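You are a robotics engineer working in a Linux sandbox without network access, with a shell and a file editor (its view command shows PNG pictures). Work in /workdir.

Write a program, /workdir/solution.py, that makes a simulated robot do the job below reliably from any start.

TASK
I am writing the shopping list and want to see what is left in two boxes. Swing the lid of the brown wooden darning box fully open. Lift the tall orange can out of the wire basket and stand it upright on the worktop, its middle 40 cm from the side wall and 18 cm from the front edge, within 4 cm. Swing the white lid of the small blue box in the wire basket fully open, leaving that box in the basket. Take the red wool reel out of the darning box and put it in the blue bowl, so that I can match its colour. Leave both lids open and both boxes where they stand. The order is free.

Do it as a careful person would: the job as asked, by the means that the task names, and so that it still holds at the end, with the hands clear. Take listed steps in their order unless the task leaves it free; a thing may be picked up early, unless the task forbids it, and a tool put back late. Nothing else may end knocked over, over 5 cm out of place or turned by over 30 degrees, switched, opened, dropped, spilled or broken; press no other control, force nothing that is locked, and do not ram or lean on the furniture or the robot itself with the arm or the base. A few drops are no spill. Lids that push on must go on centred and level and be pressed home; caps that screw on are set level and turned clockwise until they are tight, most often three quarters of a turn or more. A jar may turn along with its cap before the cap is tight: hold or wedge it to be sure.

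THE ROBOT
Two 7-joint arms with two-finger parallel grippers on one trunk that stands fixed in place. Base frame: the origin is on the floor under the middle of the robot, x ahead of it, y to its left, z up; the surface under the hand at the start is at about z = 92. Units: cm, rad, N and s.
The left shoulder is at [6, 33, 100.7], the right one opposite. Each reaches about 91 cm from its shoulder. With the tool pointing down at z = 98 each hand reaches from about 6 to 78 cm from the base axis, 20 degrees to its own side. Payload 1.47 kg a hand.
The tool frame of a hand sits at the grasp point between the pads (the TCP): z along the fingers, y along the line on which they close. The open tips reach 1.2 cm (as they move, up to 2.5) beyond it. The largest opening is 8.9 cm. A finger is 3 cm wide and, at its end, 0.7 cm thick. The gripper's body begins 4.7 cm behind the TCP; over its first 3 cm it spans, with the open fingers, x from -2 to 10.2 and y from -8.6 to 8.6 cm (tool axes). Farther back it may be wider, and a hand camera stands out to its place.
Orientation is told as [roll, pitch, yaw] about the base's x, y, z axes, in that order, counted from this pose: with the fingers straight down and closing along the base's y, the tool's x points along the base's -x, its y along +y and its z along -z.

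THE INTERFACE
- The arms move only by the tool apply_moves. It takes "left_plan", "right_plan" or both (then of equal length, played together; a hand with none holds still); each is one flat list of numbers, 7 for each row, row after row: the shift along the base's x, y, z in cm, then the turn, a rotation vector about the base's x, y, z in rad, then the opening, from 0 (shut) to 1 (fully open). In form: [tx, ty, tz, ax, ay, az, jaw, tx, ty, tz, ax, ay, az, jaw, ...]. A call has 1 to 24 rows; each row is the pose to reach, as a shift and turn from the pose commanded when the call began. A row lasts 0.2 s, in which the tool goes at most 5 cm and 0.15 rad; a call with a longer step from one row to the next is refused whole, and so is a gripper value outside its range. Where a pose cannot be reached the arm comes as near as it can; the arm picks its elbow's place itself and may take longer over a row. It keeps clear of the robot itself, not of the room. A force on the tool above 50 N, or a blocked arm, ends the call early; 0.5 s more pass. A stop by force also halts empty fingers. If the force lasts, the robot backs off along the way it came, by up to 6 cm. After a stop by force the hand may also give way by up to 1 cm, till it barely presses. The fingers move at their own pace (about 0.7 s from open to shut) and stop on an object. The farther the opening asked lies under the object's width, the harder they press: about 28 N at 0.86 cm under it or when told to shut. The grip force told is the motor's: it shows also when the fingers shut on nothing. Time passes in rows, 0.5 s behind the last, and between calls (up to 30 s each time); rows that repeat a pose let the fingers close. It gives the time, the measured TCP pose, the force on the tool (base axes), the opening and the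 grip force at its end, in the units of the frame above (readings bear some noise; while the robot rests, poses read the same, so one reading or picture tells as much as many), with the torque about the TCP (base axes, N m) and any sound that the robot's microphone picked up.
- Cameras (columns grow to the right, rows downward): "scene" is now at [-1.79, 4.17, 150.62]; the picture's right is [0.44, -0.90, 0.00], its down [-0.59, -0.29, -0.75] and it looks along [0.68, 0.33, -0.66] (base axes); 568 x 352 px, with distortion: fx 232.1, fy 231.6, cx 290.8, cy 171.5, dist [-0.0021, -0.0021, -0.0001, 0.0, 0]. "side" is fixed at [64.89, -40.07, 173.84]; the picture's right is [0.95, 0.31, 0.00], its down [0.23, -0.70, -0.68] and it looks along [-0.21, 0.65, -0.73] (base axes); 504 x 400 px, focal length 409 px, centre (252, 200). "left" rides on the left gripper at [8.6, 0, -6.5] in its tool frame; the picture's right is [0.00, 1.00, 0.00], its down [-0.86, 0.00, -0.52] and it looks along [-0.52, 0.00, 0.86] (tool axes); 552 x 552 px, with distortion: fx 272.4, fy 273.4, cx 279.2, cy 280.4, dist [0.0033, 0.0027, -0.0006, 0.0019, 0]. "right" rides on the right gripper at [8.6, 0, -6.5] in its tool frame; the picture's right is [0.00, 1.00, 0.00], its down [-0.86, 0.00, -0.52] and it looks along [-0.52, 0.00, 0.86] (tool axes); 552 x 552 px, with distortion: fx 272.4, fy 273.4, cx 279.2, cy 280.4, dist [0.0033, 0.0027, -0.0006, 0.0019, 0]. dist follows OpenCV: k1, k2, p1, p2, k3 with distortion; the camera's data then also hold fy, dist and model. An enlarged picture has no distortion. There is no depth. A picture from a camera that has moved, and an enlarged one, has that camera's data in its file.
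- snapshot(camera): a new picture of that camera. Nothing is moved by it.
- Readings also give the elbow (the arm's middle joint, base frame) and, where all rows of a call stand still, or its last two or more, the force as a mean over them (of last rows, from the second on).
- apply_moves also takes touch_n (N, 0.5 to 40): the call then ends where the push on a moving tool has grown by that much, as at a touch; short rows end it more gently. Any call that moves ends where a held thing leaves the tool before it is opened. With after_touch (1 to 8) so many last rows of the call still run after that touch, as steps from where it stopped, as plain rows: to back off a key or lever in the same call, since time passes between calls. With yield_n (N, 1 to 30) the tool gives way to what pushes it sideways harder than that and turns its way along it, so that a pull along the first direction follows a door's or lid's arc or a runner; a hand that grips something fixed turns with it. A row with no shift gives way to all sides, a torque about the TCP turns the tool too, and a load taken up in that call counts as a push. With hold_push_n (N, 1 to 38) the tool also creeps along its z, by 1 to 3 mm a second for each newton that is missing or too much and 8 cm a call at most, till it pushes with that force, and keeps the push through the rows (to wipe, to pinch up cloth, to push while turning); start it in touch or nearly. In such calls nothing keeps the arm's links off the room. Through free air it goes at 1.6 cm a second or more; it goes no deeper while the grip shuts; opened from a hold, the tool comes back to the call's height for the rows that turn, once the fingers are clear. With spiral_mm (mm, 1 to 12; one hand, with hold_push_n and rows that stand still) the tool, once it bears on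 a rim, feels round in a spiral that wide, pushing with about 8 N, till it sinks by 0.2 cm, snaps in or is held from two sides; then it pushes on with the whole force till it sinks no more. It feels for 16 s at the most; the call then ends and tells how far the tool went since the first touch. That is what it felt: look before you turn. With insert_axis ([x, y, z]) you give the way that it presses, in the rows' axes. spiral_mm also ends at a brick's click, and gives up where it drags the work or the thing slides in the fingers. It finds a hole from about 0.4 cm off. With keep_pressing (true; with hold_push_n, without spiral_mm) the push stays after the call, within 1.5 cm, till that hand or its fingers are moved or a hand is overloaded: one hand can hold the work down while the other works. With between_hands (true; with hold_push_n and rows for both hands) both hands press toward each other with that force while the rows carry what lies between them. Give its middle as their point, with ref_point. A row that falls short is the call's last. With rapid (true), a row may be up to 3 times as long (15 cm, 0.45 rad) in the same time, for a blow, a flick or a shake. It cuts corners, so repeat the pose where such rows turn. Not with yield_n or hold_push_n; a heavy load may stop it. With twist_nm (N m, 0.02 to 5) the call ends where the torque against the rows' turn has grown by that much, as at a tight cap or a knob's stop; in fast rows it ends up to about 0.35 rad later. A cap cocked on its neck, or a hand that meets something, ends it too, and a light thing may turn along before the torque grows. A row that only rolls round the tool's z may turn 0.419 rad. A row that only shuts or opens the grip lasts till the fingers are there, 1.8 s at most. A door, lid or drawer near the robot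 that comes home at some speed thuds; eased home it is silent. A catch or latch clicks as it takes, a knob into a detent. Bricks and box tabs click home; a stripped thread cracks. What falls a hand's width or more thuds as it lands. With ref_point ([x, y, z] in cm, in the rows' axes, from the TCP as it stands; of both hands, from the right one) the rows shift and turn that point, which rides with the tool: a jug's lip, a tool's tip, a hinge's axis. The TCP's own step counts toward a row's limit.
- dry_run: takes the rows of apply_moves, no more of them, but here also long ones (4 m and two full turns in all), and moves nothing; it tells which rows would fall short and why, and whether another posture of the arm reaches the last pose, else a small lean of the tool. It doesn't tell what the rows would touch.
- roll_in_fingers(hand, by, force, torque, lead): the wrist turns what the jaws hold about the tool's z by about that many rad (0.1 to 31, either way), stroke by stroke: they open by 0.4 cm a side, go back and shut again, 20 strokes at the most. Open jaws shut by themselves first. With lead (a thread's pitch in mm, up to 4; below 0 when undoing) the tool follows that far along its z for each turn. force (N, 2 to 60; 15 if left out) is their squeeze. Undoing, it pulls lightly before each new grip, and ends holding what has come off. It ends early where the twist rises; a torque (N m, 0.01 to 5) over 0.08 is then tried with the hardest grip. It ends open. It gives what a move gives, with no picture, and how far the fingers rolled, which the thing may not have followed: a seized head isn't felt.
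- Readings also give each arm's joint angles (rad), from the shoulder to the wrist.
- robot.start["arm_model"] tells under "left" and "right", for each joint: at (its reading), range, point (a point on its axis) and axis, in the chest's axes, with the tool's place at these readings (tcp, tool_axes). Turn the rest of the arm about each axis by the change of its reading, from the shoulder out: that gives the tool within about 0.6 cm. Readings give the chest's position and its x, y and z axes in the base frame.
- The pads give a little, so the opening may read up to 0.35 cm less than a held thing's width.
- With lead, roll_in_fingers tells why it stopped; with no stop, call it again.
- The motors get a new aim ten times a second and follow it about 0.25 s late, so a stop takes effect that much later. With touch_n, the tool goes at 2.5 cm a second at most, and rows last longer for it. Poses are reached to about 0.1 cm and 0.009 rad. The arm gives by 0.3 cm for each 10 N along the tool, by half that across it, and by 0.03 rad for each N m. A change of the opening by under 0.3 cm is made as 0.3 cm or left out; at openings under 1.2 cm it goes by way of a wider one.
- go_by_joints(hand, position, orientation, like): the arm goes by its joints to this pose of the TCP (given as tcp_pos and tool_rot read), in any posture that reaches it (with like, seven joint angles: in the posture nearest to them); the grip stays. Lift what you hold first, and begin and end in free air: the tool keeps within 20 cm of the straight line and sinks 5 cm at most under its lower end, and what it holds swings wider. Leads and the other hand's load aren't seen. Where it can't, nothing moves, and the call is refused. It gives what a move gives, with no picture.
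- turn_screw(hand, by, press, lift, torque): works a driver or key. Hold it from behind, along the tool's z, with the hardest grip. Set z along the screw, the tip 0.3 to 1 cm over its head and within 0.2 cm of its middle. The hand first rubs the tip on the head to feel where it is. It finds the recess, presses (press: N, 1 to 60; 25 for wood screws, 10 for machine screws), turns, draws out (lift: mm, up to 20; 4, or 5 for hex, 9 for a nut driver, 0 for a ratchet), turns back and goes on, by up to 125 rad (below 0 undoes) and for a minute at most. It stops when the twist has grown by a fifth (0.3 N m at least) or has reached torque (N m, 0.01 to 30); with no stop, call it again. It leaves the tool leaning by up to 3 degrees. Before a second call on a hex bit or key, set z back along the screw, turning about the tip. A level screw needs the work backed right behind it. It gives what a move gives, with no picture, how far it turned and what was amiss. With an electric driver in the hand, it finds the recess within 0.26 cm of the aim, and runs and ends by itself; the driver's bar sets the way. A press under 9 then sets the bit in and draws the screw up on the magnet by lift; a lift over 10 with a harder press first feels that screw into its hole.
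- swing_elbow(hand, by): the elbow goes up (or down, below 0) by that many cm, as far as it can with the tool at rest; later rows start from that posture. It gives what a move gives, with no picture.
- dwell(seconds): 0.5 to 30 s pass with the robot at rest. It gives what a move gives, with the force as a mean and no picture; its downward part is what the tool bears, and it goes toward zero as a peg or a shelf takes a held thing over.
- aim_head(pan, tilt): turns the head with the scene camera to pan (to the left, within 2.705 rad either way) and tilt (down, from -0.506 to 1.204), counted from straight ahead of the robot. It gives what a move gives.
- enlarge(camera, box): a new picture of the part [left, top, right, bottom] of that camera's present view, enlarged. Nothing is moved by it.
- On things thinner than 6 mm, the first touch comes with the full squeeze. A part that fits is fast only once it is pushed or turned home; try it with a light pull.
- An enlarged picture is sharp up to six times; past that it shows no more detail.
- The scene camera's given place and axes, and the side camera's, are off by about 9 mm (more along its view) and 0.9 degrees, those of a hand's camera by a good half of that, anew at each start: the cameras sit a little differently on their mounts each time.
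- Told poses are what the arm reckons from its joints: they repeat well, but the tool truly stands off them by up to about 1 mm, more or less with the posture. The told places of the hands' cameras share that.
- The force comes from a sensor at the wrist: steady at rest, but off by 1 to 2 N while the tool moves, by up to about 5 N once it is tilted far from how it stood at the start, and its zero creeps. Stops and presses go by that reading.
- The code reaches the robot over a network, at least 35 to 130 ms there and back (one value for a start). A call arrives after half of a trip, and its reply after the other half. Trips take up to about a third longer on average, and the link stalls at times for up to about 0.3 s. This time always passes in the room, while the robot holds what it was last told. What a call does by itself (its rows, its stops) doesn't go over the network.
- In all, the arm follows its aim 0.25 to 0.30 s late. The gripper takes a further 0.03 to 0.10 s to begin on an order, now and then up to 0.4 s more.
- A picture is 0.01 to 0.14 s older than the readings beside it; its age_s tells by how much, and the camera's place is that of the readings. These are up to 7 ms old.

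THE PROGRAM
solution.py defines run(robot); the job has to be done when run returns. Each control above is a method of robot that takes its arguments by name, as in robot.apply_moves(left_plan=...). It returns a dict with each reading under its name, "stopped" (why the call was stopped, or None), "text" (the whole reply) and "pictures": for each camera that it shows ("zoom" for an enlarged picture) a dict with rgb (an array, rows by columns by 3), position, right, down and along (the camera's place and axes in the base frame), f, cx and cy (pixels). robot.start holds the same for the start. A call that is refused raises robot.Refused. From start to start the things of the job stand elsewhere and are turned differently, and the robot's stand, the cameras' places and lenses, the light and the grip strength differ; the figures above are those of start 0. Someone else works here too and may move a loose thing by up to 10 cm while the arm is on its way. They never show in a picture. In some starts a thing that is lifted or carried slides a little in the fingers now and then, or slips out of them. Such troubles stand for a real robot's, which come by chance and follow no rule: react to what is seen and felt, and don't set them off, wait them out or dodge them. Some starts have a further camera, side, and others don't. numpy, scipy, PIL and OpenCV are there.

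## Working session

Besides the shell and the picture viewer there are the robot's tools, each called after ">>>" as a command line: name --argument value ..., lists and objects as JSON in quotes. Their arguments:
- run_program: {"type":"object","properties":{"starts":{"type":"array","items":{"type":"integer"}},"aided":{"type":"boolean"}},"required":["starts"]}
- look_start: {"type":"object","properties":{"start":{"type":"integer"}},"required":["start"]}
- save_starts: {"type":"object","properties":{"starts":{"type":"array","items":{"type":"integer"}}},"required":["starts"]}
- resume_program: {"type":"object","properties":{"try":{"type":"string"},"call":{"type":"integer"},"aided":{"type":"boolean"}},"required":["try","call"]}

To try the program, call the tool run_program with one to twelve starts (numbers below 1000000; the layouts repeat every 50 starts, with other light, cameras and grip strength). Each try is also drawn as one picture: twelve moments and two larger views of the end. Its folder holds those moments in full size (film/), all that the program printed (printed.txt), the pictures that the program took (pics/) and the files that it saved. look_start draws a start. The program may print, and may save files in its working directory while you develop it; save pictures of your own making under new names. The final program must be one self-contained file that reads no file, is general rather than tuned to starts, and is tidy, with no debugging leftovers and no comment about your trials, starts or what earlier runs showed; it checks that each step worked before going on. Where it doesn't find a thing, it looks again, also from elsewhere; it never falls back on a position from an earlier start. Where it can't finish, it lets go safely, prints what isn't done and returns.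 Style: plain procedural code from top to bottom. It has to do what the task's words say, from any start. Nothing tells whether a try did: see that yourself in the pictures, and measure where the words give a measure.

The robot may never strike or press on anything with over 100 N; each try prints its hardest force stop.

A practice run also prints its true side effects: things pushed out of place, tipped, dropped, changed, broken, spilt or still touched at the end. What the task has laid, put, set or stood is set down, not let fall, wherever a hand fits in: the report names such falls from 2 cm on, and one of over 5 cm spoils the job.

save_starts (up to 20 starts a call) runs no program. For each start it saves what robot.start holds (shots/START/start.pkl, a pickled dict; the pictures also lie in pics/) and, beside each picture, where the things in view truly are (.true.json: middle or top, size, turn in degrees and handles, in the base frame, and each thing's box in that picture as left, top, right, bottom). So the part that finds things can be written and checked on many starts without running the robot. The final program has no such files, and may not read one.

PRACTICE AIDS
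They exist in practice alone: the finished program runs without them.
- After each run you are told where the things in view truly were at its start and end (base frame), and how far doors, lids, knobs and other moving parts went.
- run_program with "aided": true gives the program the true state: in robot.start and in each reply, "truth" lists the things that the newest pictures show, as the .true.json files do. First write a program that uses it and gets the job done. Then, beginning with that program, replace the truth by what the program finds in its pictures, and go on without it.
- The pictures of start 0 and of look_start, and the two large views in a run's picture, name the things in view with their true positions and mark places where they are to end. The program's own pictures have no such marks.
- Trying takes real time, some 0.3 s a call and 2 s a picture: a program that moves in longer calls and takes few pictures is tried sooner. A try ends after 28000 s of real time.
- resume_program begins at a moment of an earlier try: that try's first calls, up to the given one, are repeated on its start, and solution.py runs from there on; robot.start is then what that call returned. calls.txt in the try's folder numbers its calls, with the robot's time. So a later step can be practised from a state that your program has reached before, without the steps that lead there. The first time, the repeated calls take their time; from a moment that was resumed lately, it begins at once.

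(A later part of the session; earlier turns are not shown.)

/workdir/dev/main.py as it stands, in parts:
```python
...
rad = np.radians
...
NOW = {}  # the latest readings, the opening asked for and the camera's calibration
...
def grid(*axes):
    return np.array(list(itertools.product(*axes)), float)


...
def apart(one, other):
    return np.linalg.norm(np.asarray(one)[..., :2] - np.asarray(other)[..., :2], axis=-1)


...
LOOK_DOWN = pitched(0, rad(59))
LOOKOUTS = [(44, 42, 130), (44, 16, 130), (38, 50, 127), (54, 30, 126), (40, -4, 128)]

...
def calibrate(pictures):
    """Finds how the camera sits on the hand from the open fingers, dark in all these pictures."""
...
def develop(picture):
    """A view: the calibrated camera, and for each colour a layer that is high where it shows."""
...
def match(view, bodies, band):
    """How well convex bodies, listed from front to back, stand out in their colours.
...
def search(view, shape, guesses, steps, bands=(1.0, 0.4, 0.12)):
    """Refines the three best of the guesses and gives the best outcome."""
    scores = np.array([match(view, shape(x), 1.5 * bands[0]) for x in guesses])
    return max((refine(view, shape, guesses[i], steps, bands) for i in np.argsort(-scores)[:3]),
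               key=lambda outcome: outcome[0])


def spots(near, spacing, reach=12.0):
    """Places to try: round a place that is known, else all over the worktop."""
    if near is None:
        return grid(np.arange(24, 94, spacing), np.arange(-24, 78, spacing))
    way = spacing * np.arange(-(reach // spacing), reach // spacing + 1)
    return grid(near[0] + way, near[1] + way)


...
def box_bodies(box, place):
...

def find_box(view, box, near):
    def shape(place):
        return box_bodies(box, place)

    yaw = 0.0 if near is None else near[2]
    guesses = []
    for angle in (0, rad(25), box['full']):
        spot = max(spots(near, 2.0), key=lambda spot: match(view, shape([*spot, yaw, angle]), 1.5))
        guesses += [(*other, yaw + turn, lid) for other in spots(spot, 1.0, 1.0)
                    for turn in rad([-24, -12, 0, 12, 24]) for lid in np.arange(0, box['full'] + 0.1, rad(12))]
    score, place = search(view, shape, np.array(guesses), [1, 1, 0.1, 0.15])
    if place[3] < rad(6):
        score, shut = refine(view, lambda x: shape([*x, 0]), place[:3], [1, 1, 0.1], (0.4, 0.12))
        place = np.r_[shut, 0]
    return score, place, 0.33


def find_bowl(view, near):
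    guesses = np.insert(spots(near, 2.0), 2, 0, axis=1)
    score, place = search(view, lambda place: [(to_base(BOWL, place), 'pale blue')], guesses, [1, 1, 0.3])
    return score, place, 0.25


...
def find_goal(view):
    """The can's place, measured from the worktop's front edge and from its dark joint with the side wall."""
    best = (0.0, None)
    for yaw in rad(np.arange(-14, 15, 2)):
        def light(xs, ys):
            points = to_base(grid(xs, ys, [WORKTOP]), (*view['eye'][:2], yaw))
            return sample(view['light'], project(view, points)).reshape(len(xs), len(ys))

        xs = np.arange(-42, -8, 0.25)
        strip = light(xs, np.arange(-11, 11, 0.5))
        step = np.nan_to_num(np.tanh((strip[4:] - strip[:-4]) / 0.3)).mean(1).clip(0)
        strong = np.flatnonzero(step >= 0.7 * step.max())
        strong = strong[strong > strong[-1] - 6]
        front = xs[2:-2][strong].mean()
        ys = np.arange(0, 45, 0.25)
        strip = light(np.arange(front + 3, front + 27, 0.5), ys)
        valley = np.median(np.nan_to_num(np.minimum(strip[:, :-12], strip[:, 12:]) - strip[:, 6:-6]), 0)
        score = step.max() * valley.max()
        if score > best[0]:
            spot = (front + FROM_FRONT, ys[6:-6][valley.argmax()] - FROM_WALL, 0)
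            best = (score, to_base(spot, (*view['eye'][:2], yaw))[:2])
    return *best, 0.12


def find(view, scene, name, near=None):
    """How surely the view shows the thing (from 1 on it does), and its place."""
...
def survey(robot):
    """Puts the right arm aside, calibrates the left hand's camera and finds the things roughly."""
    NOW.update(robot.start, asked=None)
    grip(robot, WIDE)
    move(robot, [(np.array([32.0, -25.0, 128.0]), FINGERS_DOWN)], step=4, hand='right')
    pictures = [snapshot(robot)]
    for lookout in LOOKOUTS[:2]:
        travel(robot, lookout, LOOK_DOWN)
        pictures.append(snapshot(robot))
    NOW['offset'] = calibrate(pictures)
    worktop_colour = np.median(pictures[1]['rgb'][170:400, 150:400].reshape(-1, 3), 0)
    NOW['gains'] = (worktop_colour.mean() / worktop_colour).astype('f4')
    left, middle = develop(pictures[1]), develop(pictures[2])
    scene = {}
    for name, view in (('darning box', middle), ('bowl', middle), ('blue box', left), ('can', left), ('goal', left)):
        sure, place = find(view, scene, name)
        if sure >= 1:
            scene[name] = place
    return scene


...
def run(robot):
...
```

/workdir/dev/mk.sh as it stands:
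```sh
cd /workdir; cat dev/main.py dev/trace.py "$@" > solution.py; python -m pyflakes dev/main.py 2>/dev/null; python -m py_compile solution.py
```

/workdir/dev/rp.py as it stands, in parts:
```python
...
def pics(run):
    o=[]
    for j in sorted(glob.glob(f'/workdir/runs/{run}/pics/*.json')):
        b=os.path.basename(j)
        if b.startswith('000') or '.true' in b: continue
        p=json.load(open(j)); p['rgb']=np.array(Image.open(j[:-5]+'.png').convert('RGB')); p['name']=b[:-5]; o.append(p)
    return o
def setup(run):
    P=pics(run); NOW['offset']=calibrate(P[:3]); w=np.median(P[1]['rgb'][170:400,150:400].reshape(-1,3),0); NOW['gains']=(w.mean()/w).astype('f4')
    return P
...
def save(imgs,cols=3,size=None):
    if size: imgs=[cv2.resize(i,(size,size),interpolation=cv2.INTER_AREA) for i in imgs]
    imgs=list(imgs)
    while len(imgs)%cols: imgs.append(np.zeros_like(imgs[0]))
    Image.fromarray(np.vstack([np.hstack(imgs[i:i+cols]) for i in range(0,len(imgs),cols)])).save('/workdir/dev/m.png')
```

View /workdir/dev/m.png

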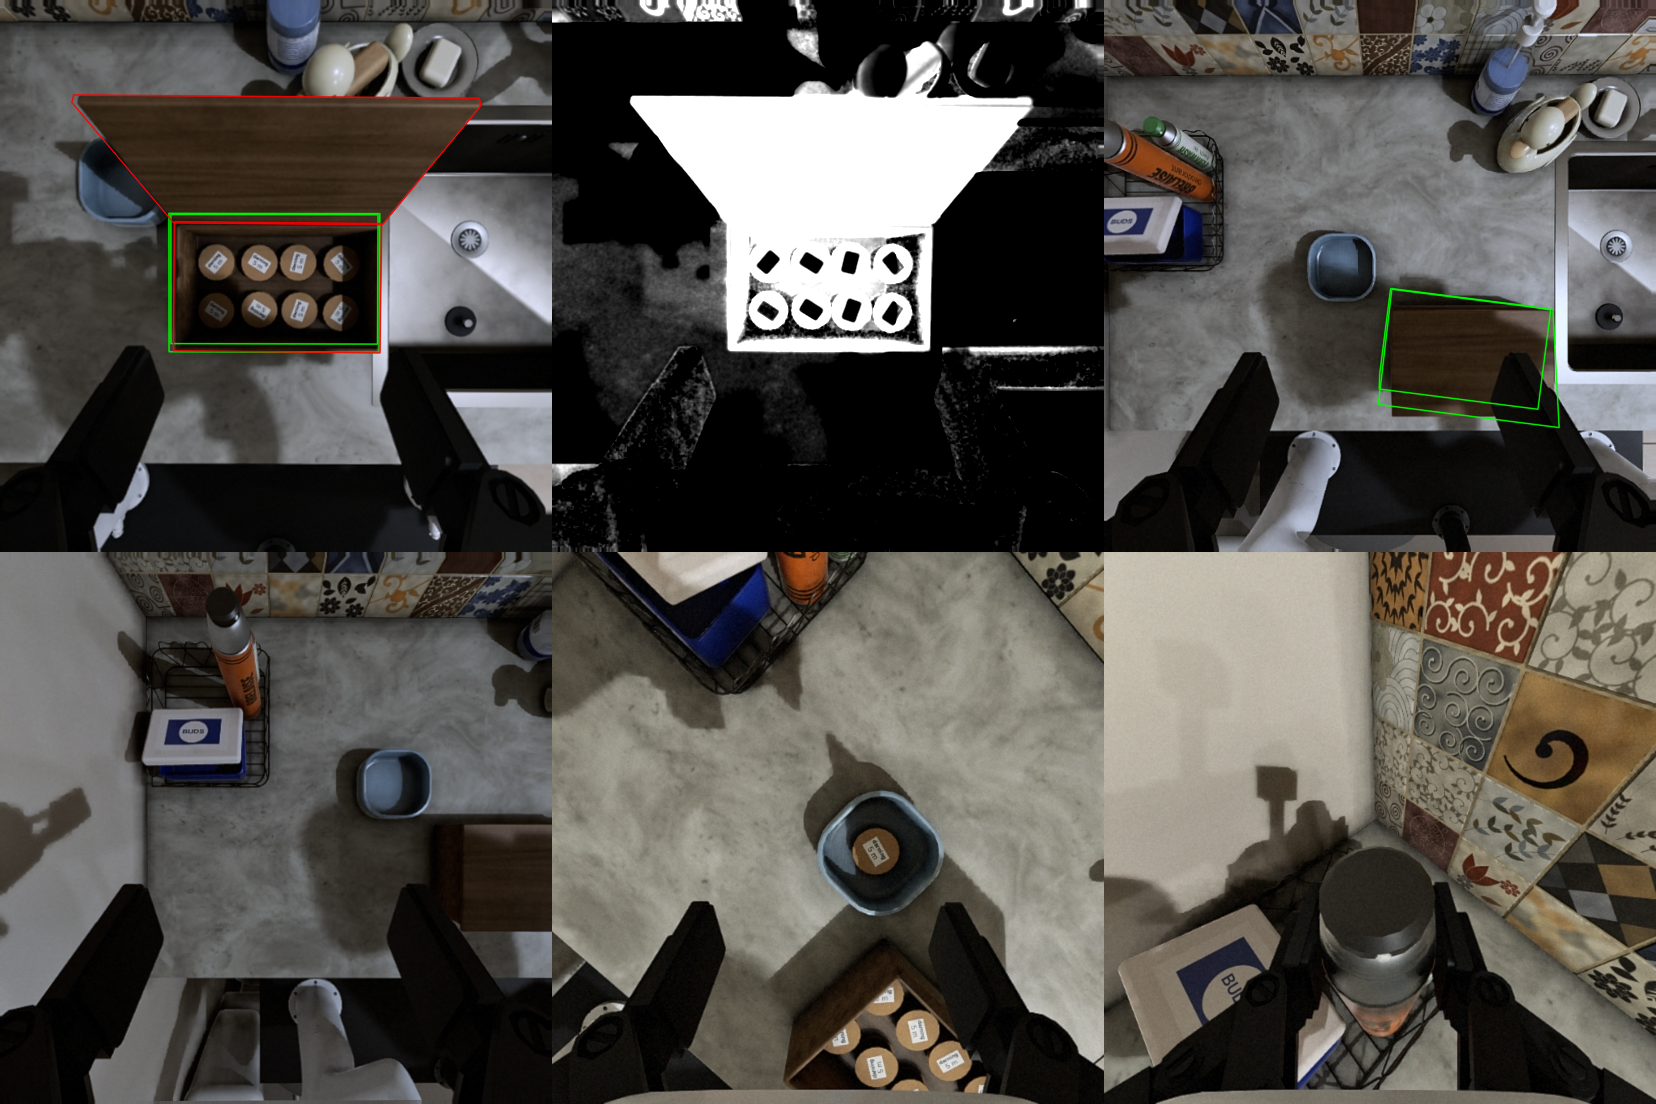

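```bash
cd /workdir; python - <<'EOF'
p='dev/main.py'; s=open(p).read()
a=s.index("def find_box("); b=s.index("def find_bowl(")
s=s[:a]+'''def find_box(view, box, near):
    """Fits the box as shut, ajar and open. Open is favoured, as a shut box's outline is a part of that one."""
    def shape(place):
        return box_bodies(box, place)

    yaws = (0.0 if near is None else near[2]) + rad([-24, -12, 0, 12, 24])
    outcomes = []
    for angles in (rad([0]), rad([25, 37, 49, 61]), box['full'] - rad([0, 12, 24, 36])):
        spot = max(spots(near, 2.0), key=lambda spot: match(view, shape([*spot, yaws[2], angles[0]]), 1.5))
        guesses = grid(spot[0] + np.arange(-1, 2), spot[1] + np.arange(-1, 2), yaws, angles)
        outcomes.append(search(view, shape, guesses, [1, 1, 0.1, 0.15]))
    score, place = max(outcomes, key=lambda outcome: outcome[0] * (1.25 if outcome[1][3] > rad(80) else 1))
    if place[3] < rad(14):
        score, shut = search(view, lambda x: shape([*x, 0]), [place[:3]], [1, 1, 0.1])
        place = np.r_[shut, 0]
    return score, place, 0.33


'''+s[b:]
open(p,'w').write(s)
EOF
cd dev; cat > c3.py <<'EOF'
from rp import *
import time,sys
from multiprocessing import Pool
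def one(run):
    P=setup(run); T=open(f'/workdir/runs/{run}/trace.txt').read()
    g=lambda n:[np.array(eval(x)) for x in re.findall(r'find %s -> \(\S+ (\[.*\])\)'%n,T)]
    D,B,G=g('darning box'),g('blue box'),g('goal'); o=[]; t0=time.time()
    for n,p,near,ref in (('darning box',P[2],None,D[1]),('darning box',P[3],D[0],D[1]),('darning box',P[4],D[1],D[-1]),('darning box',P[-1],D[-1],D[-1]),('blue box',P[1],None,B[1]),('blue box',P[-3],B[0],B[1]),('blue box',P[-2],B[1],B[2])):
        s,x=find(develop(p),{},n,near); o.append('%.1f e%.1f %.0f'%(s,apart(x,ref),np.degrees(x[3])))
    return run+' '+' | '.join(o)+' %.0fs'%(time.time()-t0)
if __name__=='__main__':
    cv2.setNumThreads(1)
    with Pool(2) as pool:
        for r in pool.imap(one,[os.path.basename(d) for k in sys.argv[1:] for d in sorted(glob.glob(f'/workdir/runs/{k}_start*'))]): print(r)
EOF
OMP_NUM_THREADS=1 python c3.py 017 018
```

```text
017_start10 2.2 e0.1 0 | 2.0 e0.0 0 | 1.6 e0.0 104 | 1.6 e0.0 104 | 2.1 e0.5 23 | 2.4 e0.0 25 | 2.4 e0.0 110 8s
017_start13 1.6 e0.2 0 | 1.8 e0.0 0 | 1.5 e0.0 105 | 1.5 e0.0 105 | 2.1 e0.2 24 | 2.6 e0.0 25 | 2.4 e0.0 110 8s
017_start14 2.2 e0.1 0 | 1.8 e0.0 0 | 1.8 e0.1 105 | 1.7 e0.0 105 | 2.2 e0.4 23 | 2.3 e0.0 25 | 2.3 e0.0 110 9s
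017_start19 1.9 e0.1 0 | 2.3 e0.0 0 | 1.8 e0.0 105 | 1.7 e0.0 105 | 2.2 e0.4 23 | 2.4 e0.0 25 | 2.4 e0.0 110 9s
017_start30 1.4 e0.3 0 | 1.8 e0.0 0 | 1.5 e0.0 104 | 1.5 e0.0 104 | 1.9 e0.5 23 | 2.3 e0.0 26 | 2.2 e0.0 111 8s
017_start46 2.3 e0.1 0 | 2.0 e0.0 0 | 1.7 e0.0 104 | 1.7 e0.0 105 | 2.2 e0.3 24 | 2.4 e0.0 25 | 2.4 e0.0 110 8s
017_start5 2.3 e0.1 0 | 1.8 e0.0 0 | 1.8 e0.1 105 | 1.7 e0.0 105 | 2.3 e0.6 23 | 2.3 e0.0 25 | 2.2 e0.0 110 8s
017_start9 1.7 e0.1 0 | 1.9 e0.0 0 | 1.7 e0.0 104 | 1.7 e0.0 104 | 2.1 e0.3 23 | 2.4 e0.0 25 | 2.3 e0.0 111 8s
018_start51 2.4 e0.1 0 | 2.4 e0.0 0 | 1.8 e0.0 105 | 1.8 e0.0 105 | 2.2 e0.3 23 | 2.4 e0.0 25 | 2.3 e0.0 110 8s
018_start52 1.0 e1.8 16 | 2.0 e0.0 0 | 1.7 e0.0 104 | 1.8 e0.0 105 | 2.4 e0.2 24 | 2.5 e0.0 25 | 2.4 e0.0 109 8s
018_start53 1.6 e0.1 0 | 1.6 e0.0 0 | 1.7 e0.0 105 | 1.7 e0.0 105 | 2.2 e0.6 23 | 2.3 e0.0 26 | 2.1 e0.0 111 8s
018_start56 1.5 e0.2 0 | 1.6 e0.0 0 | 1.5 e0.0 104 | 1.5 e0.0 104 | 2.2 e0.4 24 | 2.5 e0.0 25 | 2.3 e0.0 110 8s
018_start57 2.3 e0.2 0 | 2.1 e0.0 0 | 1.6 e0.0 105 | 1.6 e0.0 105 | 2.2 e0.3 23 | 2.4 e0.0 26 | 2.3 e0.0 110 8s
018_start58 0.9 e1.2 0 | 1.9 e0.0 0 | 1.7 e0.0 104 | 1.7 e0.0 104 | 2.3 e0.3 24 | 2.5 e0.0 26 | 2.3 e0.0 110 8s
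018_start61 2.3 e0.0 0 | 1.9 e0.0 0 | 1.8 e0.1 105 | 1.7 e0.0 105 | 2.3 e0.1 24 | 2.3 e0.0 25 | 2.3 e0.0 110 8s
018_start62 2.0 e0.1 0 | 1.6 e0.0 0 | 1.6 e0.0 105 | 1.5 e0.0 105 | 2.4 e0.5 23 | 2.4 e0.0 25 | 2.4 e0.0 110 8s
018_start65 0.6 e1.1 0 | 2.2 e0.0 0 | 1.6 e0.0 105 | 1.6 e0.0 105 | 2.3 e0.2 23 | 2.5 e0.0 25 | 2.3 e0.0 109 8s
018_start66 2.2 e0.1 0 | 2.2 e0.0 0 | 1.7 e0.0 105 | 1.8 e0.0 105 | 2.2 e0.3 23 | 2.5 e0.0 25 | 2.3 e0.0 110 8s
018_start67 1.3 e0.1 0 | 1.9 e0.0 0 | 1.6 e1.0 104 | 1.6 e0.0 104 | 2.1 e0.4 24 | 2.5 e0.0 25 | 2.4 e0.0 110 8s
018_start68 1.9 e0.1 0 | 2.1 e0.0 0 | 1.6 e0.0 104 | 1.7 e0.0 104 | 2.0 e0.5 23 | 2.4 e0.0 26 | 2.3 e0.0 110 8s
```

```bash
cd /workdir; sed -i 's/LOOKOUTS = \[(44, 42, 130), (44, 16, 130),/LOOKOUTS = [(44, 42, 130), (39, 12, 130),/' dev/main.py; grep -h "find goal" runs/01[678]_start*/trace.txt | sed 's/.*(//;s/[][),]//g' | awk '{x=$2-5*int($2/5+.5); y=$3-5*int($3/5+.5); printf "%s:(%.1f %.1f) ",$1,x,y}'; cd dev; cat > c4.py <<'EOF'
from rp import *
ims=[]
P=setup('018_start65')
for p in P:
    if abs(p['along'][2]+1)<.01 and p['position'][2]>136: print(p['name'],p['position'],find_goal(develop(p))); ims.append(cv2.convertScaleAbs(p['rgb'],alpha=1.6))
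P=setup('018_start58'); ims.append(cv2.convertScaleAbs(P[1]['rgb'],alpha=1.6))
save([ims[0],ims[-2],ims[-1]])
EOF
python c4.py
```

```text
3.25:(-0.4 -0.1) 3.30:(0.0 -0.7) 2.94:(-0.2 0.2) 3.49:(-0.2 -0.2) 3.04:(-0.1 -0.1) 2.79:(-0.2 -0.4) 3.58:(-0.1 -0.4) 3.81:(0.2 -0.4) 4.58:(-0.1 -0.4) 3.51:(-0.2 -0.6) 3.83:(0.2 -0.7) 3.30:(-0.2 0.0) 3.54:(-0.1 -0.1) 3.34:(-0.1 -0.7) 2.34:(-0.1 -0.3) 3.67:(-0.2 -0.6) 3.39:(-0.1 0.5) 0.74:(2.4 0.1) 0.61:(0.0 -0.4) 0.17:(-0.6 2.3) 5.86:(-0.1 -0.2) 3.34:(-0.3 -0.3) 2.69:(0.4 -0.5) 3.51:(-0.1 -0.5) 006_left [48.23, 42.03, 139.89] (np.float32(0.08918697), array([37.36, 25.09]), 0.12)
008_left [48.13, 15.98, 139.94] (np.float32(0.01504237), array([38.88,  2.62]), 0.12)
090_left [48.23, 42.05, 139.9] (np.float32(0.073477365), array([40.04, 24.61]), 0.12)
092_left [48.08, 15.93, 139.92] (np.float32(0.020907369), array([39.42,  2.27]), 0.12)
095_left [42.11, 50.0, 136.93] (np.float32(0.7029786), array([39.92, 24.81]), 0.12)
```

View /workdir/dev/m.png

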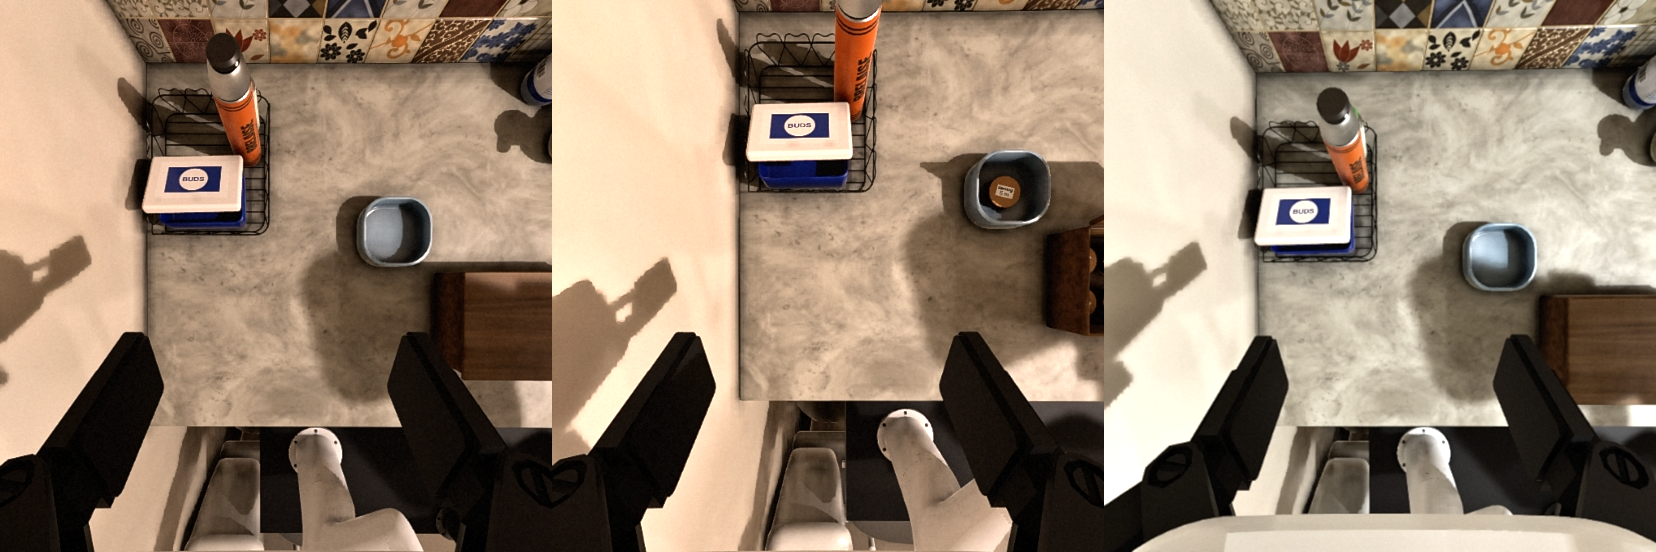

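```bash
cd /workdir; python - <<'EOF'
p='dev/main.py'; s=open(p).read()
def rep(a,b):
    global s
    assert s.count(a)==1,a
    s=s.replace(a,b)
rep("LOOKOUTS = [(44, 42, 130), (39, 12, 130), (38, 50, 127),","LOOKOUTS = [(38, 50, 127), (44, 42, 130), (39, 12, 130),")
rep("return *best, 0.12","return *best, 0.2")
rep("""    for lookout in LOOKOUTS[:2]:""","""    for lookout in LOOKOUTS[:3]:""")
rep("pictures[1]['rgb'][170:400","pictures[2]['rgb'][170:400")
rep("""    left, middle = develop(pictures[1]), develop(pictures[2])
    scene = {}
    for name, view in (('darning box', middle), ('bowl', middle), ('blue box', left), ('can', left), ('goal', left)):
""","""    corner, left, middle = map(develop, pictures[1:])
    scene = {}
    for name, view in (('goal', corner), ('blue box', left), ('can', left), ('darning box', middle), ('bowl', middle)):
""")
open(p,'w').write(s)
p='dev/rp.py'; s=open(p).read()
rep("P=pics(run); NOW['offset']=calibrate(P[:3]); w=np.median(P[1]['rgb']","P=pics(run); k=int(run[:3]>'018'); NOW['offset']=calibrate(P[:3+k]); w=np.median(P[1+k]['rgb']")
open(p,'w').write(s)
EOF
sh dev/mk.sh
```

```text
(no output)
```

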